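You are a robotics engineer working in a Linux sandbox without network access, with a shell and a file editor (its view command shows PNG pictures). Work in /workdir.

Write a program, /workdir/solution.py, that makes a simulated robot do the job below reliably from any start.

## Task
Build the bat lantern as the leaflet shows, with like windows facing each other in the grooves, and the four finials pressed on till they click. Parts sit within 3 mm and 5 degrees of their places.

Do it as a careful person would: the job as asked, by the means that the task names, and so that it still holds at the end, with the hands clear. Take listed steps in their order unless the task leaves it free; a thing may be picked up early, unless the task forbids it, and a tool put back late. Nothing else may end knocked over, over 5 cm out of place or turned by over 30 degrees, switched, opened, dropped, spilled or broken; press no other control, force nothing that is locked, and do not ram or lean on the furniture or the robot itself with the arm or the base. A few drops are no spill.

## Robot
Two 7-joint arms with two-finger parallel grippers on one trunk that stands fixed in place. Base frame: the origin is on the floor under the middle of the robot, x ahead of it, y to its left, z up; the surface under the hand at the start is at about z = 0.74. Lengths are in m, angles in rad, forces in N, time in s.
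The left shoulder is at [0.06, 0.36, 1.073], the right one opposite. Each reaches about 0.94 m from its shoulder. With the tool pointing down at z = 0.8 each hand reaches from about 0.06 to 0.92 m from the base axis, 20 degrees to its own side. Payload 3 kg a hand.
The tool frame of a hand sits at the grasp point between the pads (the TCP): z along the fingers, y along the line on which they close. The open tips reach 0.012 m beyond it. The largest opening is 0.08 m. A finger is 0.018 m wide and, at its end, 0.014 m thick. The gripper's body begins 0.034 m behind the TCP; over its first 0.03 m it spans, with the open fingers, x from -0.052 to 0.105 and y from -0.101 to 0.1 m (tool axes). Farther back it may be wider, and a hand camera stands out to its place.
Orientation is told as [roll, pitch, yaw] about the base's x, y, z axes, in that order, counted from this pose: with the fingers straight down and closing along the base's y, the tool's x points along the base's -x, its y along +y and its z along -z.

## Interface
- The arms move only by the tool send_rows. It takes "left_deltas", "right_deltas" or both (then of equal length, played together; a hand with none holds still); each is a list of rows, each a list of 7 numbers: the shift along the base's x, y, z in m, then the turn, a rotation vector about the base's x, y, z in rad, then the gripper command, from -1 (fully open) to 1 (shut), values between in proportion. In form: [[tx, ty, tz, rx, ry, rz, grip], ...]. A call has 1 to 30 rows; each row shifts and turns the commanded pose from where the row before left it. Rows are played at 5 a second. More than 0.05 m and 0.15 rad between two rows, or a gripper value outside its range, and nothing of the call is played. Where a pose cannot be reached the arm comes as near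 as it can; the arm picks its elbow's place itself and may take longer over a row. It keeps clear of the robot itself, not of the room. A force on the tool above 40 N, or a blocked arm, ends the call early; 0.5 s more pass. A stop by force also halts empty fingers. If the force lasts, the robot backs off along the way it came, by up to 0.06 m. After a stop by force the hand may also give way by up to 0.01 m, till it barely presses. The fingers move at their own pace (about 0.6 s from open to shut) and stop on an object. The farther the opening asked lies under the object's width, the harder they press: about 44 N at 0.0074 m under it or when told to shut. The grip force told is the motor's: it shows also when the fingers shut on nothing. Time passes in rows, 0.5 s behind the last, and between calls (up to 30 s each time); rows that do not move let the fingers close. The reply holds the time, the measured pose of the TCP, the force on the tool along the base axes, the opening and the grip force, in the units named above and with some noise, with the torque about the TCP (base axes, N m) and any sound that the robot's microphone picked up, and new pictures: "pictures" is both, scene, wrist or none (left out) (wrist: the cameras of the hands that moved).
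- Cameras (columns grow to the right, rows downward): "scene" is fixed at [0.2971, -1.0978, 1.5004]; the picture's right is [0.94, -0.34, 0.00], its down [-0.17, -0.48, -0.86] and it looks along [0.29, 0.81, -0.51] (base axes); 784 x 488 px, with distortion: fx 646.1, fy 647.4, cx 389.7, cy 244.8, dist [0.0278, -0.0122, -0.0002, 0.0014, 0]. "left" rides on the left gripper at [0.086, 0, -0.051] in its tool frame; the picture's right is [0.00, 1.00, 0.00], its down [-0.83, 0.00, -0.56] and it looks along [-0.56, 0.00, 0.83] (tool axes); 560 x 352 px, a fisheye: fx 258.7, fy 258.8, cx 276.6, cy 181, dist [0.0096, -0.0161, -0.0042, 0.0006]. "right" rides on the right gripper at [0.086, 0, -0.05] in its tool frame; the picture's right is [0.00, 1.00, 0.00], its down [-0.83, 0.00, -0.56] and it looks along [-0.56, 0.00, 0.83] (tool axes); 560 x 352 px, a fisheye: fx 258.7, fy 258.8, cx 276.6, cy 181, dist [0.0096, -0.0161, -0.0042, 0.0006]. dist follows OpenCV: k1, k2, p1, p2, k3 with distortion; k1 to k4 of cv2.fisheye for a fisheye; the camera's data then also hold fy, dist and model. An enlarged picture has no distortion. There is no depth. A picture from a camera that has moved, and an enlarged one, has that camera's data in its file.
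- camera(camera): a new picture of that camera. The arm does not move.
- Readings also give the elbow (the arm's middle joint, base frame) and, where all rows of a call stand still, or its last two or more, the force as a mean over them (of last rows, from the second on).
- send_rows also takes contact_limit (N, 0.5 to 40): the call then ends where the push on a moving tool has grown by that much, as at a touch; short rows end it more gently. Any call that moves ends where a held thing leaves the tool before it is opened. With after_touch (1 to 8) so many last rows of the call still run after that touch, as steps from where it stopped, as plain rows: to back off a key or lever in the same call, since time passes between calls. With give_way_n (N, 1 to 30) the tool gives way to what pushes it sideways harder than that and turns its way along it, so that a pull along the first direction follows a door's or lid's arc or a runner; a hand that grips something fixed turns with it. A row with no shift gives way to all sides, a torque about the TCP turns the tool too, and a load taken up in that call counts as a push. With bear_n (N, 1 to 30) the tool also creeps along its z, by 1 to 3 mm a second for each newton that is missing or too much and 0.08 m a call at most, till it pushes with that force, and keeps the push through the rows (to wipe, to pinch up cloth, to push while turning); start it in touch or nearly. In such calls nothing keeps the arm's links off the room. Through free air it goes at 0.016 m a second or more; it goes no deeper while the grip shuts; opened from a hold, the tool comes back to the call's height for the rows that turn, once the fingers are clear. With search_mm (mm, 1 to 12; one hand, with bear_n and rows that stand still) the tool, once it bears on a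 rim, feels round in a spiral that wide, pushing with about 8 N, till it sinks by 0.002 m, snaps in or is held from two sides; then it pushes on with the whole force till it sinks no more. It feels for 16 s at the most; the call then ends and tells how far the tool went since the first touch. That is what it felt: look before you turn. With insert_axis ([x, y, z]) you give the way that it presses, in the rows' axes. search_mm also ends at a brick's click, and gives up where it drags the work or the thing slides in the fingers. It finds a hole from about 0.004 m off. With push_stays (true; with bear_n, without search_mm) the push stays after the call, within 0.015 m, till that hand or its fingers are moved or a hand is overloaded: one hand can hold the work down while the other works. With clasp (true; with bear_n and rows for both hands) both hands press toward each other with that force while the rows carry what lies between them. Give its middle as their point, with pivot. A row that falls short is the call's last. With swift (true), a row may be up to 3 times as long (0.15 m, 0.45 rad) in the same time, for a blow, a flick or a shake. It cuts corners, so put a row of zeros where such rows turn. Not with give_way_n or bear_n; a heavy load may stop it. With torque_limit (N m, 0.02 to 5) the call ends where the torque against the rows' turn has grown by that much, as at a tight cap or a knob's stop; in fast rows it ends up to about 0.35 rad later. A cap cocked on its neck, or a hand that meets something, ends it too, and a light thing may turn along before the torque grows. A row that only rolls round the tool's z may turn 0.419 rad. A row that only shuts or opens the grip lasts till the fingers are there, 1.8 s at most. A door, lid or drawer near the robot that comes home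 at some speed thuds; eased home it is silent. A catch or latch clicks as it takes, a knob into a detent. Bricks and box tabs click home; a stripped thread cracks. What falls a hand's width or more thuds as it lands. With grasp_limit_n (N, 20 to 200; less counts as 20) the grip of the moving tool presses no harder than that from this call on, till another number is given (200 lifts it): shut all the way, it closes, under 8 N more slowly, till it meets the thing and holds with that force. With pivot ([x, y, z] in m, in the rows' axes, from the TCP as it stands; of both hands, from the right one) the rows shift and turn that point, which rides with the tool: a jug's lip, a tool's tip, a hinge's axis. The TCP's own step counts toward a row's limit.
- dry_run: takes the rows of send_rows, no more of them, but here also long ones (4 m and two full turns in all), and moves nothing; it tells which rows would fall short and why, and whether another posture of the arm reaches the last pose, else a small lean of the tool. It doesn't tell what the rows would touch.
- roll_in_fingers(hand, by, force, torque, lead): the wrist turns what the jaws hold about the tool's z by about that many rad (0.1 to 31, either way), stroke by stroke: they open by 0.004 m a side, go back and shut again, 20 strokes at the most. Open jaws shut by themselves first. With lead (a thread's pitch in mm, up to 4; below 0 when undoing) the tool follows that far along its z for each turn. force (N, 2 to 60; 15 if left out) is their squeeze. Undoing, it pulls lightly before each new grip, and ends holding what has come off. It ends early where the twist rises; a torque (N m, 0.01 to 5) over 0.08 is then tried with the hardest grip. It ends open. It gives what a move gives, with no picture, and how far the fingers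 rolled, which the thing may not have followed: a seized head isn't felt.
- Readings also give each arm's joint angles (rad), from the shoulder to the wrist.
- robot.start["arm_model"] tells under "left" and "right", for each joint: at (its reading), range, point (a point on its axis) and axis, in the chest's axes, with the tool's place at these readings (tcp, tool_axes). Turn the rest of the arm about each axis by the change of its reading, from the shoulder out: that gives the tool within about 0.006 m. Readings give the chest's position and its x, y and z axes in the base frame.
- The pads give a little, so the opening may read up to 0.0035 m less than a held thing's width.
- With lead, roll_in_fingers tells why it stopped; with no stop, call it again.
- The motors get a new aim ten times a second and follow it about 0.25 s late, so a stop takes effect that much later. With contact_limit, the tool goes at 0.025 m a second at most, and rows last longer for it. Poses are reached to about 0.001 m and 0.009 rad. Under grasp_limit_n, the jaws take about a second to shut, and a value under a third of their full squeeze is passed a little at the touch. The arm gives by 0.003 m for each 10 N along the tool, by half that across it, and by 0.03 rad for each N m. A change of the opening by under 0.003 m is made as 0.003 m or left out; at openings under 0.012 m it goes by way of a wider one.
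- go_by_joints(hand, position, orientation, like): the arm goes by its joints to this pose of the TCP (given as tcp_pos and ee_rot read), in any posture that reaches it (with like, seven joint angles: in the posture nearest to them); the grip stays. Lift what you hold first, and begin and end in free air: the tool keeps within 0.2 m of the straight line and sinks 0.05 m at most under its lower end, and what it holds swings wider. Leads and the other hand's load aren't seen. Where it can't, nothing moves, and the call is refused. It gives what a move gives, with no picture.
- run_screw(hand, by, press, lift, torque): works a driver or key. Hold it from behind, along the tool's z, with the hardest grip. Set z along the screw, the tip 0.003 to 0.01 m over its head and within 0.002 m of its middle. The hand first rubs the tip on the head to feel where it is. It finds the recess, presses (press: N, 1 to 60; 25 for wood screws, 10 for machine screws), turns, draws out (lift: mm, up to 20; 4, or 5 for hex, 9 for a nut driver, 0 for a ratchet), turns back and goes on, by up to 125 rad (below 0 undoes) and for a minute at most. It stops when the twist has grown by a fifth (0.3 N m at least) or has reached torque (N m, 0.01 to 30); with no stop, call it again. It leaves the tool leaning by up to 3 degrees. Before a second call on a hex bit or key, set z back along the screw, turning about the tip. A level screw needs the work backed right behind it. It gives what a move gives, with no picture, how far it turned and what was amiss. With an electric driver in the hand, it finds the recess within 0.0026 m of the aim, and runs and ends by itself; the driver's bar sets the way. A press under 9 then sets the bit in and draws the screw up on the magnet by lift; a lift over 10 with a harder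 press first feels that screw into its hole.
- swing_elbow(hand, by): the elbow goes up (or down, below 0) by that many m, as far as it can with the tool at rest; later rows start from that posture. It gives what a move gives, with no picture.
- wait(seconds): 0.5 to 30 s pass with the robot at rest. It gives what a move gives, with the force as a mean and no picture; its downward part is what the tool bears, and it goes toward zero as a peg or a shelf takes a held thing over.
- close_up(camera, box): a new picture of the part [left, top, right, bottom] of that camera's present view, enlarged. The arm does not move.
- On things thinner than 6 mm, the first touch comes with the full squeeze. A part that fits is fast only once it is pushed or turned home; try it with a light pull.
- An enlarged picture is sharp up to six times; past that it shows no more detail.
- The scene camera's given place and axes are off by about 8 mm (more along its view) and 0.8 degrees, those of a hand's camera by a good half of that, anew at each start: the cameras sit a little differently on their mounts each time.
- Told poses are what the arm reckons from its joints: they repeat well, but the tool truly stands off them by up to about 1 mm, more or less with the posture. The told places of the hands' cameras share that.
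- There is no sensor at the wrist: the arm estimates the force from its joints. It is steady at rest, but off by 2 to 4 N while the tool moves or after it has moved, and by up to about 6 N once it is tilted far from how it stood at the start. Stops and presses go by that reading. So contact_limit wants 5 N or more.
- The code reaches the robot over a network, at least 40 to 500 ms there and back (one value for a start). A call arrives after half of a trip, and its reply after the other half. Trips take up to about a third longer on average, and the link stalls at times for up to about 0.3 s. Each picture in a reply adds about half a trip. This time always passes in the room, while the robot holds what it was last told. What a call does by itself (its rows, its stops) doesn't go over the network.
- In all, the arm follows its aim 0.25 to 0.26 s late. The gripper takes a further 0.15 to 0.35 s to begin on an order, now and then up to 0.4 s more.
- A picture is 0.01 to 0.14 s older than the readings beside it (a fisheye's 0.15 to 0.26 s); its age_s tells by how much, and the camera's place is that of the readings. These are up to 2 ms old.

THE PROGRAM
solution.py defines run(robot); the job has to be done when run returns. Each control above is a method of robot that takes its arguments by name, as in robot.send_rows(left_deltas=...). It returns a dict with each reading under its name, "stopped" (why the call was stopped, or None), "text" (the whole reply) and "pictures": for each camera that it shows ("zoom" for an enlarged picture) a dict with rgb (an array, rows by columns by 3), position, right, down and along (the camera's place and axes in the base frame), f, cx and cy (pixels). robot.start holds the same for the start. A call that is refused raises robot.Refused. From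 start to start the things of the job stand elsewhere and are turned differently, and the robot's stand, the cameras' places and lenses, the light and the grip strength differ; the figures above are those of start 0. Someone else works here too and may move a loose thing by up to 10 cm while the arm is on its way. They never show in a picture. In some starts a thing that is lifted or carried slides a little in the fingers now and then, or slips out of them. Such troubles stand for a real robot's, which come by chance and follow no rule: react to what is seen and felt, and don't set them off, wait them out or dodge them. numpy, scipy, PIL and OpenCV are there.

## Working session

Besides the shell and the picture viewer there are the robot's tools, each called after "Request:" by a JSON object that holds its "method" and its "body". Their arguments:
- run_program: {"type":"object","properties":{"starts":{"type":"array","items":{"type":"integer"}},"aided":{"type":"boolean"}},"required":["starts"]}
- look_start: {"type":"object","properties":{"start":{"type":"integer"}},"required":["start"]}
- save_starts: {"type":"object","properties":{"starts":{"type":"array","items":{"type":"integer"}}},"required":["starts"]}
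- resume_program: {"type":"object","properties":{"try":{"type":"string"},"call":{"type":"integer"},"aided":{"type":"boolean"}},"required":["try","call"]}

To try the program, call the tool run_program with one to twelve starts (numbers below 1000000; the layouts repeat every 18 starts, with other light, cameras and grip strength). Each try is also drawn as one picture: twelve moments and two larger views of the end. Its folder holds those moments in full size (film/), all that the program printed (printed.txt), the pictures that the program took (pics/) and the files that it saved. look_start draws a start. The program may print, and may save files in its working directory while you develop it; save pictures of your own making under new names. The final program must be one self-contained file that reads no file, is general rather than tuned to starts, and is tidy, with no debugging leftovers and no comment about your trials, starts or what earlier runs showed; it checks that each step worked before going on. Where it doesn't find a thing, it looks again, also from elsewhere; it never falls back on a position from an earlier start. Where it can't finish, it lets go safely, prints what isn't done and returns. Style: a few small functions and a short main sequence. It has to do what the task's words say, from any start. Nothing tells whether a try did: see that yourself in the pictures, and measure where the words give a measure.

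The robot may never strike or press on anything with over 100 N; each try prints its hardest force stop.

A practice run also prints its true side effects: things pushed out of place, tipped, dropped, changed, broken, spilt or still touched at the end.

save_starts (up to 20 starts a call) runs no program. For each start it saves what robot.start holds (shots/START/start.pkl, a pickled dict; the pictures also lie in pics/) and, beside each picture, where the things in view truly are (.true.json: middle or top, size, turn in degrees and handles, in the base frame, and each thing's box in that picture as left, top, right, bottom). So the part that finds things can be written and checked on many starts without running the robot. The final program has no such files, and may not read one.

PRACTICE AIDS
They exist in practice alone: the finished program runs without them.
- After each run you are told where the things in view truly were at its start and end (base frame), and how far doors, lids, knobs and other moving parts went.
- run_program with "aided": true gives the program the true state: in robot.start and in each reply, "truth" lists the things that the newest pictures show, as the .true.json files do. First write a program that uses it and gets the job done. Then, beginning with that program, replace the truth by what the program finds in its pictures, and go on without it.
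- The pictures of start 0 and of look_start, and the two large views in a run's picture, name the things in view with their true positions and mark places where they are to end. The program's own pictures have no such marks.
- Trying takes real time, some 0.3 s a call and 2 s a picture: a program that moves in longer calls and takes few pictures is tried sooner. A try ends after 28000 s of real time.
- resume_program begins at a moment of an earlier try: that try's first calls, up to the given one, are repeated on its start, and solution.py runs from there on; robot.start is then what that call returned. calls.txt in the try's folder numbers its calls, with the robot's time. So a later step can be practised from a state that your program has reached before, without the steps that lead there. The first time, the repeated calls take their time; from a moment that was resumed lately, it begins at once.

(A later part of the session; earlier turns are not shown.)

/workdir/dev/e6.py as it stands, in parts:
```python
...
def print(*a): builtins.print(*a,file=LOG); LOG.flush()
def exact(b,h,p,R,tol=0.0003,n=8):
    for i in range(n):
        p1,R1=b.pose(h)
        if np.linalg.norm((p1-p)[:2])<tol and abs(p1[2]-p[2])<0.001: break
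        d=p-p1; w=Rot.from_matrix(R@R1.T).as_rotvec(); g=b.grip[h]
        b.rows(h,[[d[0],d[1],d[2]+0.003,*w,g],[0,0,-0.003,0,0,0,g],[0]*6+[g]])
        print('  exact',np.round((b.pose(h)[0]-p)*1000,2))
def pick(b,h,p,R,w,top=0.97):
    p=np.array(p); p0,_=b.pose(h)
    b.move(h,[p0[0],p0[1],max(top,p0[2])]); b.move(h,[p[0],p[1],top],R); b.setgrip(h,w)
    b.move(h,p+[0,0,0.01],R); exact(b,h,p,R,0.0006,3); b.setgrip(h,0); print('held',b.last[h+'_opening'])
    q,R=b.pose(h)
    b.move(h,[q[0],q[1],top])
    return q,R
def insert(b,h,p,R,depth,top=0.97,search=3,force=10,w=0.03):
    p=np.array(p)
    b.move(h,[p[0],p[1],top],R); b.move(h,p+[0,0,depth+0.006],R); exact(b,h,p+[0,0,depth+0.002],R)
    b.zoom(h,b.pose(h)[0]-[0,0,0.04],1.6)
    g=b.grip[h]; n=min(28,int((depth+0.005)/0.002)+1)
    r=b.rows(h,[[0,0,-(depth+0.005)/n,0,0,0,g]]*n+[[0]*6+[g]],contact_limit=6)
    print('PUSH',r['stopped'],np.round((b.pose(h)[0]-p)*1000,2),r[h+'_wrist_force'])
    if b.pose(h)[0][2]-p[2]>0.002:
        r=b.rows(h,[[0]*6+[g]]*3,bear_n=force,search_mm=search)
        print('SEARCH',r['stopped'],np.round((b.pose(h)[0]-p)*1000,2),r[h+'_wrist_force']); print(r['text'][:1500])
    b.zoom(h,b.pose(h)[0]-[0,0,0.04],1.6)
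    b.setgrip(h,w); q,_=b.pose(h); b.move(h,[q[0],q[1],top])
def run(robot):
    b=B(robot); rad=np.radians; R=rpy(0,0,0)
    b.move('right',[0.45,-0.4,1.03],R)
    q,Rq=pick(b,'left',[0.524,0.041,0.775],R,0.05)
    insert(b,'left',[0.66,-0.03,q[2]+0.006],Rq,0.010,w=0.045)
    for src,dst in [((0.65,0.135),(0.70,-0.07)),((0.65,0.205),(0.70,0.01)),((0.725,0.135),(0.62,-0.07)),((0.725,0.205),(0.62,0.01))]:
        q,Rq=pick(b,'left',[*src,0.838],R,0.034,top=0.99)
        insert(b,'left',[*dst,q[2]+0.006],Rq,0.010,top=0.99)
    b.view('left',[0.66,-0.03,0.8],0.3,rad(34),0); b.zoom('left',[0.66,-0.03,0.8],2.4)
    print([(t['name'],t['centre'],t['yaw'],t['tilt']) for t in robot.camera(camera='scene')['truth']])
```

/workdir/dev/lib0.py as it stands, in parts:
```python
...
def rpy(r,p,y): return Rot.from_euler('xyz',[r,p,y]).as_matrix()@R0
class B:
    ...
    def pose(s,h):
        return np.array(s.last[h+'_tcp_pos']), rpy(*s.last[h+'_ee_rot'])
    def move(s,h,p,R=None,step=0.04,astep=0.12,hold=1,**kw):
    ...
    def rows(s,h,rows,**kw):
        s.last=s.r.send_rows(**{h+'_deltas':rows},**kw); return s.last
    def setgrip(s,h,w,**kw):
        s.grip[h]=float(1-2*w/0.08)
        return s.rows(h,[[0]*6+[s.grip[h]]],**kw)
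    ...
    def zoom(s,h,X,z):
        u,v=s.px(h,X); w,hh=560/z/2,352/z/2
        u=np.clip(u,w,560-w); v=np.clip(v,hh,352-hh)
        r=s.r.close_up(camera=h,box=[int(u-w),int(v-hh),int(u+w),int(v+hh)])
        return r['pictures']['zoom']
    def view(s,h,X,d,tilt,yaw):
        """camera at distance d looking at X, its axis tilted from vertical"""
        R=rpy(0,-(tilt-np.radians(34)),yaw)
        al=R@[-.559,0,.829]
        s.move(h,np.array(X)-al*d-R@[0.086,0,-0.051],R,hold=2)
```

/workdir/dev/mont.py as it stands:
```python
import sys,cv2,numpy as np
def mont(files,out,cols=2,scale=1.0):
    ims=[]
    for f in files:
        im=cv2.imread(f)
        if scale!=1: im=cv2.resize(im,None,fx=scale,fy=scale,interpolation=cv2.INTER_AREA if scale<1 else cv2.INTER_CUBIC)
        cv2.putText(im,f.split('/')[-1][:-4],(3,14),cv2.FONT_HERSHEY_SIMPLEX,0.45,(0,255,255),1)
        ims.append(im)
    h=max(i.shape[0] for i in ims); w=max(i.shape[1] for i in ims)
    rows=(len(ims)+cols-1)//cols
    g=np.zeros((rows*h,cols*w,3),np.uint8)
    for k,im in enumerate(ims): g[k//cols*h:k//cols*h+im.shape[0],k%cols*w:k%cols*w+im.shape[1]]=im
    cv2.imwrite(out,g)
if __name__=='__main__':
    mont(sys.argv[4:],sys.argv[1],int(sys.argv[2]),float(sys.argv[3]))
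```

```bash
cd /workdir; cut -c1-420 runs/008_start0/log.txt | grep -v "^left err" | head -120; ls runs/008_start0/pics
```

```text
right err [-0.4 -0.2  0. ] [0.002 0.    0.   ] [-0.4, -0.6, 1.0] [0.072, -0.435, -0.171, 2.623, -0.087, 0.948, -0.033] 2.1
  exact [-0.6  0.4  0.1]
  exact [ 0.4 -0.1  0.1]
held 0.0288
  exact [ 0.  -0.1  0. ]
PUSH stopped in row 8 (left hand): the force on the tool changed by as much as was asked; the commanded pose now lies on the row's line, as far along as the tool got [ 1.  -0.4  3.9] [0.9, -1.3, 1.3]
SEARCH None [4.3 2.1 3.7] [-5.8, 0.4, 8.6]
clock: 43.3
left_tcp_pos: [0.6643, -0.0279, 0.7847]
left_ee_rot: [-0.002, 0.003, -0.012]
left_wrist_force: [-5.8, 0.4, 8.6]
left_mean force: [-1.08, -0.56, 8.17]
left_torque: [0.13, -0.06, 0.05]
left_opening: 0.0288
left_finger_force: 43.8
left_joint angles: [0.412, 0.92, 0.199, 1.442, -0.213, 0.805, 0.67]
left_elbow: [0.3291, 0.2248, 1.2]
right_tcp_pos: [0.4499, -0.3996, 1.0301]
right_ee_rot: [0.0, 0.0, 0.0]
right_wrist_force: [-0.5, 1.6, 1.8]
right_mean force: [0.54, 1.04, 0.63]
right_torque: [-0.08, -0.09, 0.09]
right_opening: 0.0799
right_finger_force: 0.0
right_joint angles: [0.072, -0.433, -0.169, 2.621, -0.087, 0.948, -0.033]
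right_elbow: [0.0021, -0.3781, 1.394]
left joints allow a turn about the tool's z of: [4.712, -1.745]
the left tool went since the first touch: [0.0032, 0.0023, 0.0]
chest position: [-0.0002, 0.0001, 1.0729]
chest axes: [[1.0, 0.0001, 0.0003], [-0.0001, 1.0, 0.0], [-0.0003, 0.0, 1.0]]
  exact [0.6 0.  0.2]
held 0.0178
  exact [ 0.4  0.  -0.1]
  exact [-0.1  0.3  0.2]
  exact [ 0.2 -0.3  0.2]
  exact [-0.5  0.1 -0. ]
  exact [0.5 0.1 0.1]
  exact [ 0.2 -0.2 -0.6]
PUSH stopped in row 3 (left hand): the force on the tool changed by as much as was asked; the commanded pose now lies on the row's line, as far along as the tool got [ 0.  -0.4 10. ] [0.4, 0.3, 1.2]
SEARCH None [ 0.7 -3.8  9.8] [3.2, 0.4, 9.8]
clock: 93.0
left_tcp_pos: [0.7007, -0.0738, 0.8541]
left_ee_rot: [0.001, -0.012, -0.011]
left_wrist_force: [3.2, 0.4, 9.8]
left_mean force: [-0.51, 0.17, 8.17]
left_torque: [0.42, -0.24, -0.09]
left_opening: 0.0178
left_finger_force: 43.6
left_joint angles: [0.496, 0.997, 0.166, 1.096, -0.171, 1.052, 0.658]
left_elbow: [0.3261, 0.2011, 1.1769]
right_tcp_pos: [0.4499, -0.3994, 1.0301]
right_ee_rot: [0.0, 0.0, 0.0]
right_wrist_force: [-0.1, -0.3, 1.8]
right_mean force: [-0.63, 0.07, 1.8]
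right_torque: [0.0, 0.0, 0.0]
right_opening: 0.0799
right_finger_force: 0.1
right_joint angles: [0.072, -0.433, -0.169, 2.623, -0.087, 0.948, -0.033]
right_elbow: [0.002, -0.378, 1.3941]
left joints allow a turn about the tool's z of: [4.538, -1.571]
the left tool went since the first touch: [0.0002, -0.0037, -0.0001]
chest position: [-0.0, 0.0002, 1.0729]
chest axes: [[1.0, 0.0, 0.0001], [0.0, 1.0, -0.0001], [-0.0001, 0.0001, 1.0]]
  exact [-0.3  0.3  0.8]
held 0.0178
  exact [ 0.7  0.  -0.1]
  exact [-0.2  0.   0.3]
PUSH stopped in row 4 (left hand): the force on the tool changed by as much as was asked; the commanded pose now lies on the row's line, as far along as the tool got [-0.2  0.1 10.3] [-0.3, -0.4, 1.7]
SEARCH stopped in row 3 (left hand): it sank and bears again, or is held from two sides; the commanded pose is now the measured one [4.6 2.  1. ] [-0.2, -0.1, 3.4]
clock: 126.3
left_tcp_pos: [0.7046, 0.012, 0.8458]
left_ee_rot: [-0.005, 0.01, 0.005]
left_wrist_force: [-0.2, -0.1, 3.4]
left_mean force: [-1.32, -0.41, 8.29]
left_torque: [0.04, -0.12, 0.12]
left_opening: 0.0178
left_finger_force: 43.9
left_joint angles: [0.386, 0.85, 0.143, 1.381, -0.122, 0.925, 0.562]
left_elbow: [0.325, 0.2401, 1.22]
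right_tcp_pos: [0.4497, -0.3994, 1.0298]
right_ee_rot: [0.0, 0.0, 0.0]
right_wrist_force: [-0.7, -0.5, 0.2]
right_mean force: [-0.88, 0.15, 0.21]
right_torque: [0.03, -0.19, -0.04]
right_opening: 0.0799
right_finger_force: 0.0
right_joint angles: [0.072, -0.433, -0.169, 2.623, -0.087, 0.948, -0.033]
right_elbow: [0.002, -0.378, 1.3941]
left joints allow a turn about the tool's z of: [4.538, -1.745]
the left tool went since the first touch: [0.0045, 0.0019, -0.0093]
chest position: [0.0001, 0.0001, 1.0729]
chest axes: [[1.0, 0.0, 0.0], [0.0, 1.0, 0.0], [0.0, 0.0, 1.0]]
stopped in row 3 (left hand): it sank and bears again, or is held from two sides; the commanded pose is now the measured one
  exact [ 0.3 -0.2  0.2]
held 0.0178
  exact [ 0.  -0.3 -0. ]
PUSH stopped in row 5 (left hand): the force on the tool changed by as much as was asked; the commanded pose now lies on the row's line, as far along as the tool got [ 0.1 -0.6  9.9] [-1.5, 0.6, 0.6]
SEARCH None [3.7 0.  9.6] [-4.1, 1.8, 10.7]
clock: 168.0
left_tcp_pos: [0.6237, -0.07, 0.8539]
left_ee_rot: [-0.001, 0.004, -0.015]
left_wrist_force: [-4.1, 1.8, 10.7]
left_mean force: [-1.25, -0.61, 8.36]
left_torque: [0.04, 0.24, 0.05]
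left_opening: 0.0178
left_finger_force: 44.4
left_joint angles: [0.522, 0.759, 0.159, 1.525, -0.138, 0.871, 0.71]
left_elbow: [0.2929, 0.2111, 1.246]
right_tcp_pos: [0.4495, -0.3992, 1.03]
right_ee_rot: [0.0, 0.0, 0.0]
right_wrist_force: [0.8, -0.7, 1.4]
right_mean force: [-0.58, 0.48, 1.56]
right_torque: [0.01, -0.02, 0.07]
right_opening: 0.0799
right_finger_force: 0.0
right_joint angles: [0.07, -0.433, -0.168, 2.623, -0.087, 0.948, -0.033]
right_elbow: [0.002, -0.378, 1.3941]
left joints allow a turn about the tool's z of: [4.712, -1.745]
the left tool went since the first touch: [0.0035, 0.0008, -0.0003]
chest position: [-0.0001, 0.0001, 1.0729]
000_left.json
000_left.png
000_right.json
000_right.png
000_scene.json
000_scene.png
017_zoom.json
017_zoom.png
021_zoom.json
021_zoom.png
043_zoom.json
043_zoom.png
048_zoom.json
048_zoom.png
065_zoom.json
065_zoom.png
070_zoom.json
070_zoom.png
085_zoom.json
085_zoom.png
090_zoom.json
090_zoom.png
110_zoom.json
110_zoom.png
115_zoom.json
115_zoom.png
119_zoom.json
119_zoom.png
120_scene.json
120_scene.png
```

```bash
cd /workdir; P=runs/008_start0/pics; python3 dev/mont.py pics/m.png 3 0.9 $P/017_zoom.png $P/021_zoom.png $P/043_zoom.png $P/065_zoom.png $P/070_zoom.png $P/119_zoom.png
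```

```text
(no output)
```

View /workdir/pics/m.png

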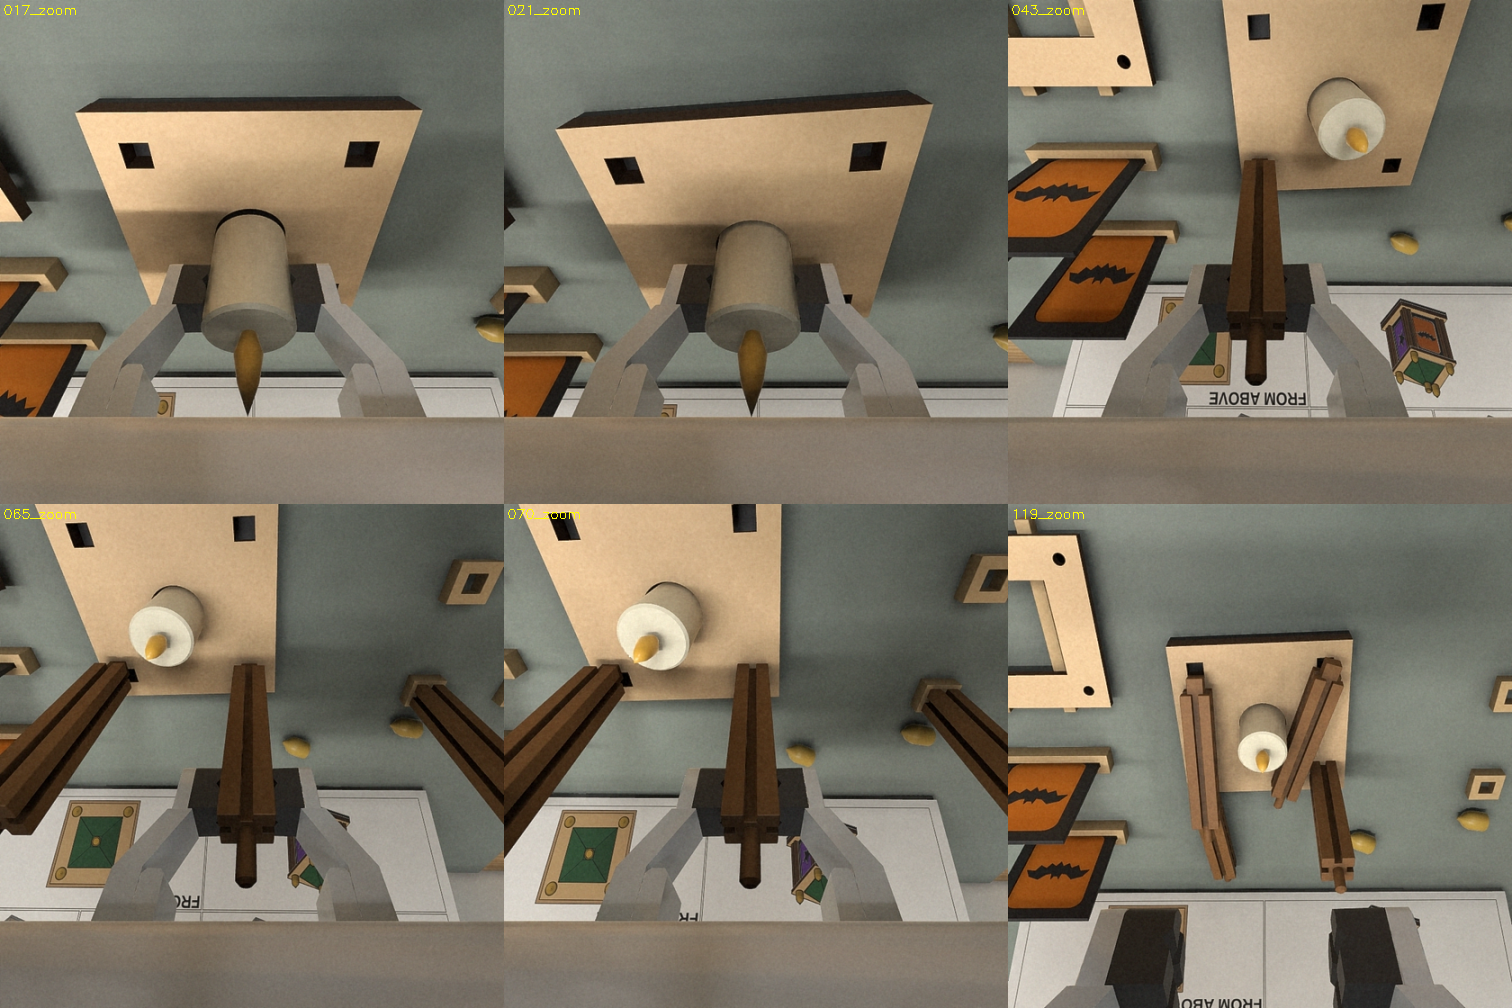

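```bash
cd /workdir; python3 - <<'E'
s=open('dev/e6.py').read()
s=s[:s.index('def run(robot)')]
s=s.replace("print(r['text'][:1500])","print([l for l in r['text'].split('\\n') if 'since' in l or 'sound' in l or 'hear' in l])")
s+='''
def tr(robot): print([(t['name'],t['centre'],t['yaw'],t['tilt']) for t in robot.camera(camera='scene')['truth']])
def window(b,h,src,dst,yaw,top=0.99):
    rad=np.radians
    q,Rq=pick(b,h,[*src,0.828],rpy(0,0,rad(90)),0.03,top=top)
    R=Rot.from_euler('z',rad(yaw-90)).as_matrix()@Rq
    seat=np.array([*dst,q[2]+0.016]); g=b.grip[h]
    b.move(h,[*dst,top],R); exact(b,h,seat+[0,0,0.092],R)
    b.zoom(h,b.pose(h)[0]-[0,0,0.05],1.6)
    r=b.rows(h,[[0,0,-0.002,0,0,0,g]]*5+[[0,0,-0.005,0,0,0,g]]*18+[[0]*6+[g]],contact_limit=6)
    print('WPUSH',r['stopped'],np.round((b.pose(h)[0]-seat)*1000,2),r[h+'_wrist_force'])
    if b.pose(h)[0][2]-seat[2]>0.003:
        r=b.rows(h,[[0]*6+[g]]*3,bear_n=6,search_mm=2)
        print('SEARCH',r['stopped'],np.round((b.pose(h)[0]-seat)*1000,2),r[h+'_wrist_force'])
    b.zoom(h,b.pose(h)[0]-[0,0,0.05],1.6)
    b.setgrip(h,0.02); q,_=b.pose(h); b.move(h,[q[0],q[1],top])
def run(robot):
    b=B(robot); rad=np.radians; R=rpy(0,0,0)
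    b.move('right',[0.45,-0.4,1.03],R)
    q,Rq=pick(b,'left',[0.524,0.041,0.775],R,0.05)
    insert(b,'left',[0.66,-0.03,q[2]+0.010],Rq,0.006,w=0.045)
    for src,dst in [((0.65,0.135),(0.70,-0.07)),((0.65,0.205),(0.70,0.01)),((0.725,0.135),(0.62,-0.07)),((0.725,0.205),(0.62,0.01))]:
        q,Rq=pick(b,'left',[*src,0.838],R,0.034,top=0.99)
        insert(b,'left',[*dst,q[2]+0.007],Rq,0.009,top=0.99)
    b.view('left',[0.66,-0.03,0.8],0.3,rad(34),0); b.zoom('left',[0.66,-0.03,0.8],2.4); tr(robot)
    b.move('left',[0.45,0.4,1.03],R)
    window(b,'right',(0.70,-0.18),(0.70,-0.03),90); window(b,'right',(0.77,-0.18),(0.62,-0.03),90)
    window(b,'right',(0.70,-0.29),(0.66,0.01),0); window(b,'right',(0.77,-0.29),(0.66,-0.07),0)
    b.view('right',[0.66,-0.03,0.8],0.3,rad(34),0); b.zoom('right',[0.66,-0.03,0.8],2.4); tr(robot)
'''
open('dev/e7.py','w').write(s)
E
cat dev/lib0.py dev/e7.py > solution.py
```

```text
(no output)
```

Request:
{"method": "run_program", "body": {"starts": [0], "aided": true}}

```text
start 0: the program crashed; ended at 253 s after 128 calls; force stops 0; side effects: lantern kit window1 is still touched; picture: runs/009_start0/film.png
truly, at the start (base frame, m): lantern base middle [0.66, -0.03, 0.754], turned -90.0 degrees; pillar candle middle [0.524, 0.041, 0.775], turned -52.0 degrees; grooved post middle [0.65, 0.205, 0.804], turned -90.0 degrees; bat window middle [0.7, -0.18, 0.791], turned -90.0 degrees; grooved post middle [0.65, 0.135, 0.804], turned -90.0 degrees; bat window middle [0.77, -0.18, 0.791], turned -90.0 degrees; grooved post middle [0.725, 0.205, 0.804], turned -90.0 degrees; star window middle [0.7, -0.29, 0.791], turned -90.0 degrees; grooved post middle [0.725, 0.135, 0.804], turned -90.0 degrees; star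 window middle [0.77, -0.29, 0.791], turned -90.0 degrees; top frame middle [0.6, -0.18, 0.758], turned -90.0 degrees; lantern roof middle [0.735, -0.401, 0.77], turned -38.0 degrees; finial middle [0.736, 0.24, 0.753], turned 7.0 degrees; finial middle [0.78, 0.047, 0.753], turned -26.0 degrees; finial middle [0.758, 0.131, 0.753], turned -10.0 degrees; finial middle [0.614, 0.181, 0.753], turned -15.0 degrees
truly, at the end (base frame, m): lantern base middle [0.66, -0.028, 0.754], turned -92.0 degrees; pillar candle middle [0.66, -0.028, 0.785], turned -55.0 degrees; grooved post middle [0.701, 0.015, 0.811], turned -92.0 degrees; bat window middle [0.698, -0.02, 0.876], turned -95.0 degrees; grooved post middle [0.698, -0.073, 0.811], turned -92.0 degrees; bat window middle [0.621, -0.03, 0.953], turned -90.0 degrees; grooved post middle [0.621, 0.014, 0.811], turned -90.0 degrees; star window middle [0.7, -0.29, 0.791], turned -90.0 degrees; grooved post middle [0.619, -0.066, 0.811], turned -91.0 degrees; star window middle [0.77, -0.29, 0.791], turned -90.0 degrees; top frame middle [0.6, -0.18, 0.758], turned -90.0 degrees; lantern roof middle [0.735, -0.401, 0.77], turned -38.0 degrees; finial middle [0.736, 0.24, 0.753], turned 7.0 degrees; finial middle [0.78, 0.047, 0.753], turned -26.0 degrees; finial middle [0.758, 0.131, 0.753], turned -10.0 degrees; finial middle [0.614, 0.181, 0.753], turned -15.0 degrees
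Traceback (most recent call last):
  File "solution.py", line 100, in run
    window(b,'right',(0.70,-0.18),(0.70,-0.03),90); window(b,'right',(0.77,-0.18),(0.62,-0.03),90)
                                                    ~~~~~~^^^^^^^^^^^^^^^^^^^^^^^^^^^^^^^^^^^^^^^^
  File "solution.py", line 81, in window
    b.move(h,[*dst,top],R); exact(b,h,seat+[0,0,0.092],R)
                            ~~~~~^^^^^^^^^^^^^^^^^^^^^^^^
  File "solution.py", line 53, in exact
    b.rows(h,[[d[0],d[1],d[2]+0.003,*w,g],[0,0,-0.003,0,0,0,g],[0]*6+[g]])
    ~~~~~~^^^^^^^^^^^^^^^^^^^^^^^^^^^^^^^^^^^^^^^^^^^^^^^^^^^^^^^^^^^^^^^^
  File "solution.py", line 23, in rows
    s.last=s.r.send_rows(**{h+'_deltas':rows},**kw); return s.last
           ~~~~~~~~~~~~~^^^^^^^^^^^^^^^^^^^^^^^^^^^
Refused: row 1 steps farther than a row can; nothing moved
```

```bash
cd /workdir; cut -c1-700 runs/009_start0/log.txt | grep -v "^left err" | sed 's/the force on the tool changed.*got/F/' | head -120; ls runs/009_start0/pics | grep png | tr '\n' ' '
```

```text
right err [0.  0.  0.3] [0. 0. 0.] [-0.6, 0.9, 1.1] [0.072, -0.433, -0.171, 2.621, -0.087, 0.949, -0.033] 2.1
  exact [-0.2 -0.1  0.2]
held 0.0288
  exact [ 0.6  0.2 -0.1]
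  exact [-0.4  0.6  0.5]
  exact [ 0.3 -0.7  0.3]
  exact [-0.1  0.5 -0.7]
  exact [-0.2  0.4  0.5]
  exact [-0.2 -1.1 -0.5]
  exact [0.1 0.6 0. ]
  exact [-0.2 -0.6  0.1]
PUSH stopped in row 7 (left hand): F [ 0.2 -0.3 -0.1] [-1.2, -0.8, 1.5]
  exact [0.1 0.6 0.7]
  exact [ 0.4 -0.6 -0.4]
  exact [-0.4  0.6  0.3]
held 0.0178
  exact [-0.1  0.1  0.7]
PUSH stopped in row 5 (left hand): F [0.  0.3 7.5] [-0.1, -0.3, 1.5]
SEARCH stopped in row 3 (left hand): it sank and bears again, or is held from two sides; the commanded pose is now the measured one [ 0.3  0.  -0.2] [-1.1, 0.6, 1.9]
['the left tool went since the first touch: [0.0003, -0.0001, -0.0078]']
  exact [ 0.6 -0.4 -0.1]
  exact [-0.3 -0.2  0.4]
held 0.0178
  exact [ 0.  -0.1  0. ]
PUSH stopped in row 5 (left hand): F [-0.1 -0.4  7. ] [-0.1, -0.3, 0.2]
SEARCH None [ 1.6 -1.6 -0.8] [0.3, 4.4, 7.4]
['the left tool went since the first touch: [0.0012, -0.0009, -0.0002]']
  exact [0.  0.2 0.1]
held 0.0178
  exact [ 0.1 -0.2  0. ]
PUSH stopped in row 4 (left hand): F [0.3 0.  9.1] [-0.9, 0.2, 1.9]
SEARCH stopped in row 3 (left hand): it sank and bears again, or is held from two sides; the commanded pose is now the measured one [ 0.5  3.6 -0.5] [-0.5, -1.2, 0.8]
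['the left tool went since the first touch: [-0.0001, 0.004, -0.0092]']
  exact [ 0.2  0.4 -0.2]
held 0.0178
  exact [-0.7  0.5  0.3]
  exact [ 0.4 -0.7 -0.1]
  exact [0.2 0.6 0.2]
  exact [ 0.1  0.  -0.4]
PUSH stopped in row 3 (left hand): F [-0.4  0.1  9. ] [-0.9, -0.5, 1.1]
SEARCH stopped in row 3 (left hand): it sank and bears again, or is held from two sides; the commanded pose is now the measured one [ 1.7  3.9 -0.5] [0.4, -0.7, 1.8]
['the left tool went since the first touch: [0.0016, 0.004, -0.0094]']
[('lantern base', [0.66, -0.027, 0.754], -92.0, 0), ('pillar candle', [0.66, -0.028, 0.785], -55.0, 0), ('grooved post', [0.701, 0.011, 0.811], -92.0, 0), ('bat window', [0.7, -0.18, 0.791], -90.0, 0), ('grooved post', [0.698, -0.069, 0.811], -92.0, 0), ('bat window', [0.77, -0.18, 0.791], -90.0, 0), ('grooved post', [0.621, 0.014, 0.811], -90.0, 0), ('star window', [0.7, -0.29, 0.791], -90.0, 0), ('grooved post', [0.619, -0.066, 0.811], -91.0, 0), ('star window', [0.77, -0.29, 0.791], -90.0, 0), ('top frame', [0.6, -0.18, 0.758], -90.0, 0), ('lantern roof', [0.735, -0.401, 0.77], -38.0, 7), ('finial', [0.736, 0.24, 0.753], 7.0, 90), ('finial', [0.78, 0.047, 0.753], -26.0, 90), ('finial', [0
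right err [-0.1 -0.1  0. ] [ 0.     0.    -0.002] [0.5, 0.7, 1.9] [0.07, -0.433, -0.169, 2.621, -0.087, 0.949, -0.033] 187.1
right err [ 0.5  0.1 -1.1] [-0.002   0.005   0.0012] [0.2, -0.6, 1.6] [0.278, 0.433, -0.005, 1.684, 0.002, 1.03, -1.3] 191.0
right err [ 0.2 -0.1  0.4] [ 0.003  -0.004  -0.0018] [0.2, -0.5, -0.2] [0.265, 0.651, 0.009, 1.754, -0.005, 0.733, -1.293] 194.9
  exact [ 0.4  0.2 -0.2]
held 0.0024
right err [-0.3 -0.3  0.3] [0. 0. 0.] [1.0, 0.5, 0.6] [0.279, 0.428, -0.003, 1.689, -0.003, 1.026, -1.293] 200.1
right err [-0.3  0.2 -1.3] [-0.     0.002  0.007] [-0.5, -0.8, 1.1] [0.433, 0.616, 0.059, 1.391, -0.04, 1.14, -1.079] 202.1
  exact [ 0.5 -0.3  0.7]
  exact [ 0.  -0.3  0.3]
  exact [0.2 0.5 0.2]
  exact [-0.2  0.3  0.1]
  exact [-0.2 -0.3  0.1]
  exact [-0.2 -0.4  0. ]
  exact [-0.2  0.1  0.1]
WPUSH stopped in row 4 (right hand): F [ 0.3  0.4 91.7] [0.5, -1.4, 1.0]
SEARCH None [-0.4  0.8 91.1] [0.6, 0.9, 7.8]
right err [-0.8 -0.9 -3.3] [ 0.009  -0.0011  0.019 ] [-0.3, -0.5, -0.3] [0.435, 0.611, 0.058, 1.407, -0.04, 1.122, -1.072] 236.6
right err [ 0.   0.  -0.3] [0. 0. 0.] [-0.4, 0.2, 0.1] [0.435, 0.607, 0.058, 1.403, -0.04, 1.129, -1.072] 238.0
right err [ 0.3 -0.3  0.6] [0.002  0.007  0.0002] [0.4, -0.4, -0.2] [0.229, 0.665, 0.026, 1.304, -0.014, 1.18, -1.316] 240.1
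right err [0.1 0.4 0. ] [-0.004   0.002   0.0022] [0.3, -0.3, 0.3] [0.225, 0.855, 0.033, 1.384, -0.035, 0.904, -1.304] 243.5
  exact [-0.6 -0.7 -0.1]
  exact [0.  0.3 0.6]
held 0.0024
right err [-0.2 -0.2 -0.5] [0. 0. 0.] [-0.6, 1.0, 0.1] [0.23, 0.658, 0.023, 1.319, -0.01, 1.161, -1.309] 250.3
right err [ 0.5 -0.1  0.7] [-0.     0.    -0.002] [-0.5, 0.9, 0.8] [0.435, 0.382, 0.108, 1.761, -0.044, 0.995, -1.004] 252.6
000_left.png 000_right.png 000_scene.png 024_zoom.png 027_zoom.png 046_zoom.png 050_zoom.png 068_zoom.png 072_zoom.png 088_zoom.png 092_zoom.png 111_zoom.png 115_zoom.png 119_zoom.png 120_scene.png 139_zoom.png 144_zoom.png 
```

```bash
mkdir -p /workdir/src; cd /workdir; cat > src/a_geo.py <<'E'
"""Builds the bat lantern: candle, posts, windows, top frame, finials, roof.

Every part is found by fitting its shape to the edges in the hand cameras' pictures. Grasps are
planned against what was found, and each part is aimed by sight, felt home and then looked at.
Poses are 4 x 4 matrices in the base frame; shapes are written in mm.
"""
from itertools import product

import cv2
import numpy as np
from numpy.linalg import inv, norm
from scipy.optimize import least_squares
from scipy.spatial import ConvexHull
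from scipy.spatial.transform import Rotation

MM, DEG = 0.001, np.pi / 180
X, Y, Z = np.eye(3)
RANDOM = np.random.default_rng(1)


# ---------------------------------------------------------------- geometry

def pose(shift=(0, 0, 0), turn=(0, 0, 0)):
    """The rigid motion that turns by a rotation vector and then shifts."""
    motion = np.eye(4)
    motion[:3, :3] = Rotation.from_rotvec(np.array(turn, float)).as_matrix()
    motion[:3, 3] = shift
    return motion


def spin(axis, degrees):
    return pose(turn=axis * degrees * DEG)


def moved(motion, points):
    return np.asarray(points) @ motion[:3, :3].T + motion[:3, 3]


def step_between(start, goal):
    """Shift and rotation vector, along the base axes, that lead from one pose to another."""
    turn = Rotation.from_matrix(goal[:3, :3] @ start[:3, :3].T).as_rotvec()
    return np.r_[goal[:3, 3] - start[:3, 3], turn]


def stepped(start, step):
    goal = pose(turn=step[3:]) @ start
    goal[:3, 3] = start[:3, 3] + step[:3]
    return goal


def unit(vectors):
    return vectors / np.maximum(norm(vectors, axis=-1, keepdims=True), 1e-12)


def rectangle(half_x, half_y, z, x=0, y=0):
    return np.array([(x + i * half_x, y + j * half_y, z) for i, j in ((1, 1), (-1, 1), (-1, -1), (1, -1))], float)


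def circle(radius, z, x=0, y=0):
    angles = np.arange(24) * 15 * DEG
    return np.c_[x + radius * np.cos(angles), y + radius * np.sin(angles), np.full(24, z)]


def block(half_x, half_y, low, high, x=0, y=0):
    return np.r_[rectangle(half_x, half_y, low, x, y), rectangle(half_x, half_y, high, x, y)]


def lathed(*profile):
    return np.concatenate([circle(radius, z) for z, radius in profile])


def hull_edges(hull):
    """Each edge of a convex body as its two ends and the normals of its two faces."""
    for face, (triangle, neighbours) in enumerate(zip(hull.simplices, hull.neighbors)):
        for corner, other in zip(triangle, neighbours):
            normals = hull.equations[[face, other], :3]
            if other > face and normals[0] @ normals[1] < 0.9999:
                yield (*hull.points[triangle[triangle != corner]], *normals)


class Shape:
    """A rigid thing made of convex bodies, with closed outlines (points, normal) marked on their faces."""

    def __init__(self, bodies, marks=(), spacing=1.2):
        hulls = [ConvexHull(body * MM) for body in bodies]
        self.bodies = [np.unique(hull.equations.round(6), axis=0) for hull in hulls]
        edges = [edge for hull in hulls for edge in hull_edges(hull)]
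        edges += [(a * MM, b * MM, normal, normal)
                  for outline, normal in marks for a, b in zip(outline, np.roll(outline, 1, 0))]
        edges = np.array(edges)
        counts = np.ceil(norm(edges[:, 1] - edges[:, 0], axis=1) / (spacing * MM)).astype(int)
        shares = np.concatenate([(np.arange(count) + 0.5) / count for count in counts])
        self.edge = np.repeat(np.arange(len(edges)), counts)
        edges = edges[self.edge]
        self.points = edges[:, 0] + shares[:, None] * (edges[:, 1] - edges[:, 0])
        self.tangents, self.normals = unit(edges[:, 1] - edges[:, 0]), edges[:, 2:]
        bend = (edges[:, 2] * edges[:, 3]).sum(1)
        self.drawn = (bend < 0.7) | (bend > 0.9999)
        self.corners = np.concatenate([hull.points[hull.vertices] for hull in hulls])
        cells = np.round(self.points / (4 * MM))
        self.cloud = np.r_[self.corners, self.points[np.unique(cells, axis=0, return_index=True)[1]]]
        self.middle = (self.corners.min(0) + self.corners.max(0)) / 2
        self.radius = norm(self.corners - self.middle, axis=1).max()

    def distance(self, points):
        """How far points lie outside the shape, never overrated; below zero inside."""
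        return np.min([(points @ body[:, :3].T + body[:, 3]).max(1) for body in self.bodies], axis=0)

    def hides(self, points, eye, margin=-0.2 * MM):
        """Which of the points the shape, grown by the margin, hides from an eye."""
        hidden = np.zeros(len(points), bool)
        for body in self.bodies:
            height = points @ body[:, :3].T + body[:, 3] - margin
            climb = (eye - points) @ body[:, :3].T
            crossing = -height / np.where(abs(climb) < 1e-12, 1e-12, climb)
            enters = np.where(climb < 0, crossing, 0).max(1).clip(0)
            leaves = np.where(climb >= 0, crossing, 1).min(1).clip(None, 1)
            hidden |= enters < leaves
        return hidden
E
cat > src/b_shapes.py <<'E'


# ---------------------------------------------------------------- the kit

CORNERS = [(40, -40), (40, 40), (-40, -40), (-40, 40)]


def window_shape(half_figure):
    figure = half_figure + [(-x, z) for x, z in half_figure[::-1] if x]
    pane = [(x * 18.1 + 8 * np.cos(a), 45 + z * 28.4 + 8 * np.sin(a))
            for quarter, (x, z) in enumerate(((1, 1), (-1, 1), (-1, -1), (1, -1)))
            for a in (quarter * 90 + np.arange(0, 91, 30)) * DEG]
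    return Shape([block(34.5, 1.5, 0, 90)], [(np.array([(x, 1.5 * side, z) for x, z in outline]), Y * side)
                                             for outline in (pane, figure) for side in (1, -1)])


def post_shape():
    groove = np.array([(9, -2.1, 9), (9, 2.1, 9), (9, 2.1, 100), (9, -2.1, 100)])
    marks = [(moved(turn, outline), moved(turn, normal)) for turn in (spin(Z, a) for a in range(0, 360, 90))
             for outline, normal in ((groove, X), (rectangle(2, 2.1, 100, 7), Z))]
    return Shape([block(5, 5, 0, 9), block(9, 9, 9, 100), lathed((100, 3), (114.8, 3), (116, 1.8))], marks)


BASE = Shape([block(56, 56, 0, 16)], [(circle(15.5, 16), Z)] + [(rectangle(5.3, 5.3, 16, *at), Z) for at in CORNERS])
CANDLE = Shape([lathed((0, 15), (39, 15), (40, 14)), lathed((41, 1), (44, 3.8), (47, 4.5), (52, 3.4), (59, 0.2))])
POST = post_shape()
BAT = window_shape([(0, 38.1), (2.6, 42.8), (6.3, 39.9), (9.1, 44.4), (13.6, 41.7), (16.7, 47.1), (22.8, 46.3),
                    (19.4, 53), (12.1, 55.5), (7.9, 51.2), (3.6, 50.3), (2.8, 55.7), (1.6, 53)])
STAR = window_shape([(0, 65.1), (4.7, 52.6), (17.9, 51.9), (7.8, 43.7), (11.1, 30.6), (0, 37.9)])
FRAME = Shape([block(52, 52, -3, 3)], [(outline, Z * side) for side in (1, -1) for outline in
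                                       [rectangle(29, 29, 3 * side)] + [circle(3.5, 3 * side, *at) for at in CORNERS]])
FINIAL = Shape([lathed((0, 7.5), (12, 7.5), (16, 6), (18.8, 3), (22, 0.5))], [(circle(3.1, 0), -Z)], spacing=0.6)
ROOF = Shape([block(28.5, 28.5, 0, 5), np.r_[block(33, 33, 5, 7), rectangle(7, 7, 37)], lathed((37, 6), (51, 6))])
E
cat > src/c_see.py <<'E'


# ---------------------------------------------------------------- seeing

class View:
    """A picture with the place of its camera, and what is known to block the sight in it."""

    def __init__(self, picture, mount=np.eye(4), screens=()):
        self.lens, self.screens = picture, list(screens)
        axes = np.column_stack([picture[axis] for axis in ("right", "down", "along")])
        self.told = pose(picture["position"], Rotation.from_matrix(axes).as_rotvec())
        self.camera = self.told @ mount
        self.rgb = cv2.GaussianBlur(np.asarray(picture["rgb"], np.float32), (0, 0), 0.8)
        self.tones = np.sqrt(self.rgb + 4)
        self.size = np.array(self.rgb.shape[1::-1])
        self.cache = {}

    def pixels(self, points, camera=None):
        return lens_pixels(self.lens, moved(inv(self.camera if camera is None else camera), points))

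    def sees(self, points, things):
        """Which points lie in the picture and behind none of the things, given as (shape, pose)."""
        pixels, eye = self.pixels(points), self.camera[:3, 3]
        seen = ((pixels > 4) & (pixels < self.size - 5)).all(1)
        rays = unit(points - eye)
        seen &= rays @ self.camera[:3, 2] > 0.5
        for shape, place in self.screens + list(things):
            middle = moved(place, shape.middle) - eye
            near = seen & (norm(np.cross(rays, middle), axis=1) < shape.radius)
            if near.any():
                seen[near] = ~shape.hides(moved(inv(place), points[near]), moved(inv(place), eye))
        return seen

    def edge_maps(self, blur):
        """For eight directions across an edge, how surely there is such an edge at each pixel."""
        if blur not in self.cache:
            smooth = cv2.GaussianBlur(self.tones, (0, 0), max(0.5, blur / 2))
            slope_x, slope_y = (cv2.Sobel(smooth, -1, *order, scale=(1 + blur) / 12) for order in ((1, 0), (0, 1)))
            xx, xy, yy = (np.einsum("ijk,ijk->ij", *pair) for pair in
                          ((slope_x, slope_x), (slope_x, slope_y), (slope_y, slope_y)))
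            maps = []
            for angle in np.arange(8) * np.pi / 8:
                across = xx * np.cos(angle) ** 2 + xy * np.sin(2 * angle) + yy * np.sin(angle) ** 2
                sureness = (across / (xx + yy + 0.05)) ** 4
                maps.append(cv2.GaussianBlur(sureness.astype(np.float32), (0, 0), blur / 2))
            self.cache[blur] = np.array(maps)
        return self.cache[blur]


def lens_pixels(lens, points):
    """Where points, given in a camera's own axes, fall in its picture."""
    flat = points[..., :2] / np.maximum(points[..., 2:], 1e-4)
    if lens.get("model") == "fisheye":
        angle = np.arctan(norm(flat, axis=-1, keepdims=True))
        flat = unit(flat) * angle * np.polyval([*lens["dist"][::-1], 1], angle ** 2)
    elif "dist" in lens:
        flat = flat * np.polyval([lens["dist"][1], lens["dist"][0], 1], (flat ** 2).sum(-1, keepdims=True))
    return flat * (lens["f"], lens.get("fy", lens["f"])) + (lens["cx"], lens["cy"])


def sample(image, pixels):
    return cv2.remap(image, np.asarray(pixels, np.float32), None, cv2.INTER_LINEAR, borderMode=cv2.BORDER_REPLICATE)


def outline(view, shape, place, others, frame):
    """The shape's visible edge points: pixels, directions across, and pixel motion per step of the frame."""
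    facing = np.einsum("ijk,ik->ij", shape.normals, unit(moved(inv(place), view.camera[:3, 3]) - shape.points))
    chosen = np.flatnonzero((facing.min(1) * facing.max(1) < 0) | shape.drawn & (facing.min(1) > 0.12))
    chosen = chosen[view.sees(moved(place, shape.points[chosen]), [(shape, place), *others])]
    points = moved(place, shape.points[chosen])
    pixels = view.pixels(points)
    slopes = np.stack([view.pixels(points + 1e-5 * axis) - pixels for axis in (X, Y, Z)], axis=2) / 1e-5
    along = np.einsum("ijk,ik->ij", slopes, shape.tangents[chosen] @ place[:3, :3].T)
    turning = np.cross((points - frame[:3, 3])[:, None], slopes)
    motion = np.concatenate([slopes @ frame[:3, :3], turning @ frame[:3, :3]], axis=2)
    return pixels, unit(along[:, ::-1] * (1, -1)), motion, chosen


def edge_offsets(view, pixels, across, reach):
    """How far across each edge point the picture's edge lies, and how distinct it is (0 to 1)."""
    steps = np.arange(-reach - 1, reach + 1.01, 0.5)
    line = pixels[:, None] + steps[:, None] * across[:, None]
    along = across[:, None, ::-1] * (1, -1)
    profile = sum(sample(view.tones, line + side * along) for side in (-1, 0, 1)) / 3
    slope = norm(profile[:, 2:] - profile[:, :-2], axis=2)
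    before, peak, after = slope[:, :-2], slope[:, 1:-1], slope[:, 2:]
    merit = peak * ((peak >= before) & (peak > after)) * np.exp(-(steps[2:-2] / reach) ** 2)
    best = (np.arange(len(pixels)), merit.argmax(1))
    fine = 0.25 * (after - before)[best] / np.maximum((2 * peak - before - after)[best], 1e-6)
    return steps[2:-2][best[1]] + fine.clip(-0.5, 0.5), merit[best] ** 2 / (merit[best] ** 2 + 0.15 ** 2)


def nudged(place, frame, step):
    return frame @ pose(step[:3], step[3:]) @ inv(frame) @ place


def rough_fit(shape, guess, views, spread, others, frame):
    """A random search, narrowed round by round, for the step that lays most edges on the pictures' edges."""
    step, cloud = np.zeros(6), RANDOM.normal(size=(1500, 6)) * spread
    for blur in (5, 5, 3, 3, 1.5):
        scores = -0.004 * (((step + cloud) / spread) ** 2).sum(1)
        for view in views:
            pixels, across, motion, _ = outline(view, shape, nudged(guess, frame, step), others, frame)
            if len(pixels):
                few = RANDOM.permutation(len(pixels))[:200]
                spots = (pixels[few, :, None] + motion[few] @ cloud.T).round().astype(int)
                direction = np.round(np.arctan2(across[few, 1], across[few, 0]) / np.pi * 8).astype(int) % 8
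                scores += view.edge_maps(blur)[direction[:, None], spots[:, 1].clip(0, view.size[1] - 1),
                                               spots[:, 0].clip(0, view.size[0] - 1)].mean(0) / len(views)
        leaders = cloud[np.argsort(-scores)[:30]]
        step, leaders = step + leaders[0], leaders - leaders[0]
        cloud = np.r_[leaders, np.repeat(leaders, 20, 0) + RANDOM.normal(size=(600, 6)) * spread * blur / 20]
    return step


def fit(shape, guess, views, spread, others=(), frame=None):
    """The pose near the guess that matches the pictures best, and the share of its edges that show in them.

    The spread tells how far off the guess may be, in mm and degrees along the axes of the frame.
    """
    frame = pose(guess[:3, 3]) if frame is None else frame
    spread = np.array(spread) * np.repeat([MM, DEG], 3)
    step, shares = rough_fit(shape, guess, views, spread, others, frame), [0]
    for reach in (5, 4, 3, 3, 2, 2, 2):
        normal, pull, shares = np.diag(spread ** -2), -step / spread ** 2, []
        for view in views:
            pixels, across, motion, _ = outline(view, shape, nudged(guess, frame, step), others, frame)
            if len(pixels) > 10:
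                offsets, sureness = edge_offsets(view, pixels, across, reach)
                slopes = np.einsum("ij,ijk->ik", across, motion)
                weights = sureness * (1 - (offsets / reach) ** 2).clip(0) ** 2 * min(4, 150 / len(pixels))
                normal, pull = normal + slopes.T * weights @ slopes, pull + slopes.T * weights @ offsets
                shares += list(sureness * (abs(offsets) < 1.2))
        step = step + np.linalg.solve(normal, pull)
    return nudged(guess, frame, step), np.mean(shares or [0])
E
cat > dev/vis.py <<'E'
import sys,pickle,glob,json,time
src=''.join(open(f).read() for f in sorted(glob.glob('/workdir/src/[a-c]_*.py')))
exec(src)
def loadpic(path):
    j=json.load(open(path[:-4]+'.json')); j=j.get('camera',j)
    j={k:(np.array(v) if isinstance(v,list) else v) for k,v in j.items()}
    j['rgb']=cv2.imread(path)[:,:,::-1].copy(); return j
def draw(view,items,scale=1,others=()):
    im=cv2.resize(np.ascontiguousarray(view.lens['rgb'][:,:,::-1]),None,fx=scale,fy=scale,interpolation=cv2.INTER_CUBIC)
    for k,(shape,place) in enumerate(items):
        px,ac,_,_=outline(view,shape,place,[it for j,it in enumerate(items) if j!=k]+list(others),np.eye(4))
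        if not len(px): continue
        off,s=edge_offsets(view,px,ac,2)
        for p,o,ss in zip(px,off,s):
            c=(0,255,0) if abs(o)<1.2 and ss>0.5 else (255,0,255)
            cv2.circle(im,tuple(np.round(((p+0.5)*scale-0.5)*16).astype(int)),8,c,-1,cv2.LINE_AA,4)
    return im
def grid(ims,out,cols=3):
    h=max(i.shape[0] for i in ims); w=max(i.shape[1] for i in ims); rows=(len(ims)+cols-1)//cols
    g=np.zeros((rows*h,cols*w,3),np.uint8)
    for k,im in enumerate(ims): g[k//cols*h:k//cols*h+im.shape[0],k%cols*w:k%cols*w+im.shape[1]]=im
    cv2.imwrite(out,g)
def show(T): return np.round(T[:3,3]*1000,2).tolist(),np.round(Rotation.from_matrix(T[:3,:3]).as_euler('xyz',degrees=True),2).tolist()
E
cat > dev/t1.py <<'E'
exec(open('/workdir/dev/vis.py').read())
ims=[]
for s in (0,1,5,6,9,13,16):
    d=pickle.load(open(f'runs/007_start{s}/data.pkl','rb'))
    t=[t for t in d['truth'] if t['name']=='lantern base'][0]
    G=pose(np.array(t['centre'])-[0,0,0.008],Z*(t['yaw']+90)*DEG)
    for h in ('left','right'):
        views=[View(e['pic']) for e in d['log'] if e['tag']=='cal' and e['hand']==h]
        t0=time.time(); obs=[]; q=[]
        top=rectangle(56,56,16)*MM
        for v in views:
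            P,sc=fit(BASE,G,[v],(5,5,4,0.6,0.6,1.5)); q.append(round(sc,2))
            obs.append(v.pixels(moved(P,top)))
            if s==5: ims.append(draw(v,[(BASE,P)]))
        def res(x):
            B=nudged(G,pose(G[:3,3]),np.r_[x[:3],0,0,x[3]]); M=pose(x[4:7],x[7:])
            return np.concatenate([(v.pixels(moved(B,top),v.told@M)-o).ravel() for v,o in zip(views,obs)]+[x[4:7]/0.004*0.5,x[7:]/0.008*0.5])
        r=least_squares(res,np.zeros(10),x_scale=1e-3)
        print(s,h,q,'base',np.round(r.x[:3]*1e3,2),round(r.x[3]/DEG,2),'mount',np.round(r.x[4:7]*1e3,2),np.round(r.x[7:]/DEG,2),'rms',round(np.sqrt(np.mean(r.fun[:40]**2)),2),round(time.time()-t0,1))
grid(ims[:6],'pics/m.png')
E
python3 dev/t1.py
```

```text
0 left [np.float64(1.0), np.float64(1.0), np.float64(0.99), np.float64(0.99), np.float64(0.99)] base [-1.58  0.31 -1.47] 0.38 mount [ 1.21  0.2  -0.84] [-0.31 -0.15  0.06] rms 0.61 0.9
0 right [np.float64(0.99), np.float64(0.97), np.float64(0.94), np.float64(0.89), np.float64(0.95)] base [-0.03 -0.23  0.82] 0.06 mount [-2.95 -6.    0.71] [-0.23 -0.37  0.08] rms 0.44 0.6
1 left [np.float64(0.99), np.float64(0.97), np.float64(0.95), np.float64(0.92), np.float64(0.96)] base [ 0.34 -0.12 -0.18] -0.12 mount [-4.36  3.45 -2.68] [0.47 0.09 0.46] rms 0.38 0.5
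1 right [np.float64(0.95), np.float64(0.93), np.float64(0.91), np.float64(0.86), np.float64(0.91)] base [-1.08 -0.48 -0.08] -0.14 mount [ 4.03  3.08 -3.29] [-0.05  0.28 -0.09] rms 0.46 0.5
5 left [np.float64(0.9), np.float64(0.85), np.float64(0.89), np.float64(0.85), np.float64(0.81)] base [-0.15 -0.15 -0.22] 0.02 mount [-1.63  3.59  0.66] [-0.09 -0.02 -0.11] rms 0.53 0.6
5 right [np.float64(0.99), np.float64(0.99), np.float64(0.98), np.float64(0.93), np.float64(0.97)] base [0.11 0.33 0.9 ] 0.24 mount [ 7.21  1.06 -4.58] [-0.1   0.06  0.25] rms 0.44 0.6
6 left [np.float64(0.87), np.float64(0.81), np.float64(0.88), np.float64(0.83), np.float64(0.81)] base [-0.56 -0.62 -0.5 ] 0.4 mount [ 2.08  1.19 10.2 ] [ 0.71 -0.12 -0.48] rms 0.42 0.6
6 right [np.float64(0.98), np.float64(0.96), np.float64(0.93), np.float64(0.87), np.float64(0.94)] base [-0.78 -0.77  0.34] 0.39 mount [ 2.17 -1.54 -7.11] [ 0.56 -0.3  -0.21] rms 0.25 0.6
9 left [np.float64(0.94), np.float64(0.87), np.float64(0.9), np.float64(0.85), np.float64(0.88)] base [ 0.35  0.8  -1.41] 0.72 mount [ 0.85 -2.72  0.53] [ 0.44  0.1  -0.36] rms 0.48 0.6
9 right [np.float64(0.88), np.float64(0.86), np.float64(0.77), np.float64(0.88), np.float64(0.89)] base [-0.37  0.75  2.43] 0.52 mount [-3.38  1.43  8.34] [ 0.09 -0.01  0.01] rms 0.75 0.6
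13 left [np.float64(0.95), np.float64(0.92), np.float64(0.92), np.float64(0.94), np.float64(0.88)] base [1.17 1.18 0.49] 0.13 mount [-0.21 -0.02 -2.29] [ 0.28 -0.24  0.06] rms 0.48 0.6
13 right [np.float64(0.95), np.float64(0.91), np.float64(0.9), np.float64(0.85), np.float64(0.92)] base [1.24 0.3  0.88] 0.18 mount [-2.53 -0.97  0.97] [ 0.95 -0.44  0.16] rms 0.37 0.6
16 left [np.float64(1.0), np.float64(1.0), np.float64(0.99), np.float64(0.99), np.float64(0.99)] base [-0.45  0.21 -0.14] -0.45 mount [ 0.42  0.25 -3.87] [-0.35 -0.11  0.3 ] rms 0.39 0.6
16 right [np.float64(0.99), np.float64(1.0), np.float64(0.99), np.float64(1.0), np.float64(0.99)] base [-0.14  1.75  1.57] 0.13 mount [0.94 4.61 2.72] [-0.17  0.07 -0.37] rms 0.6 0.6
```

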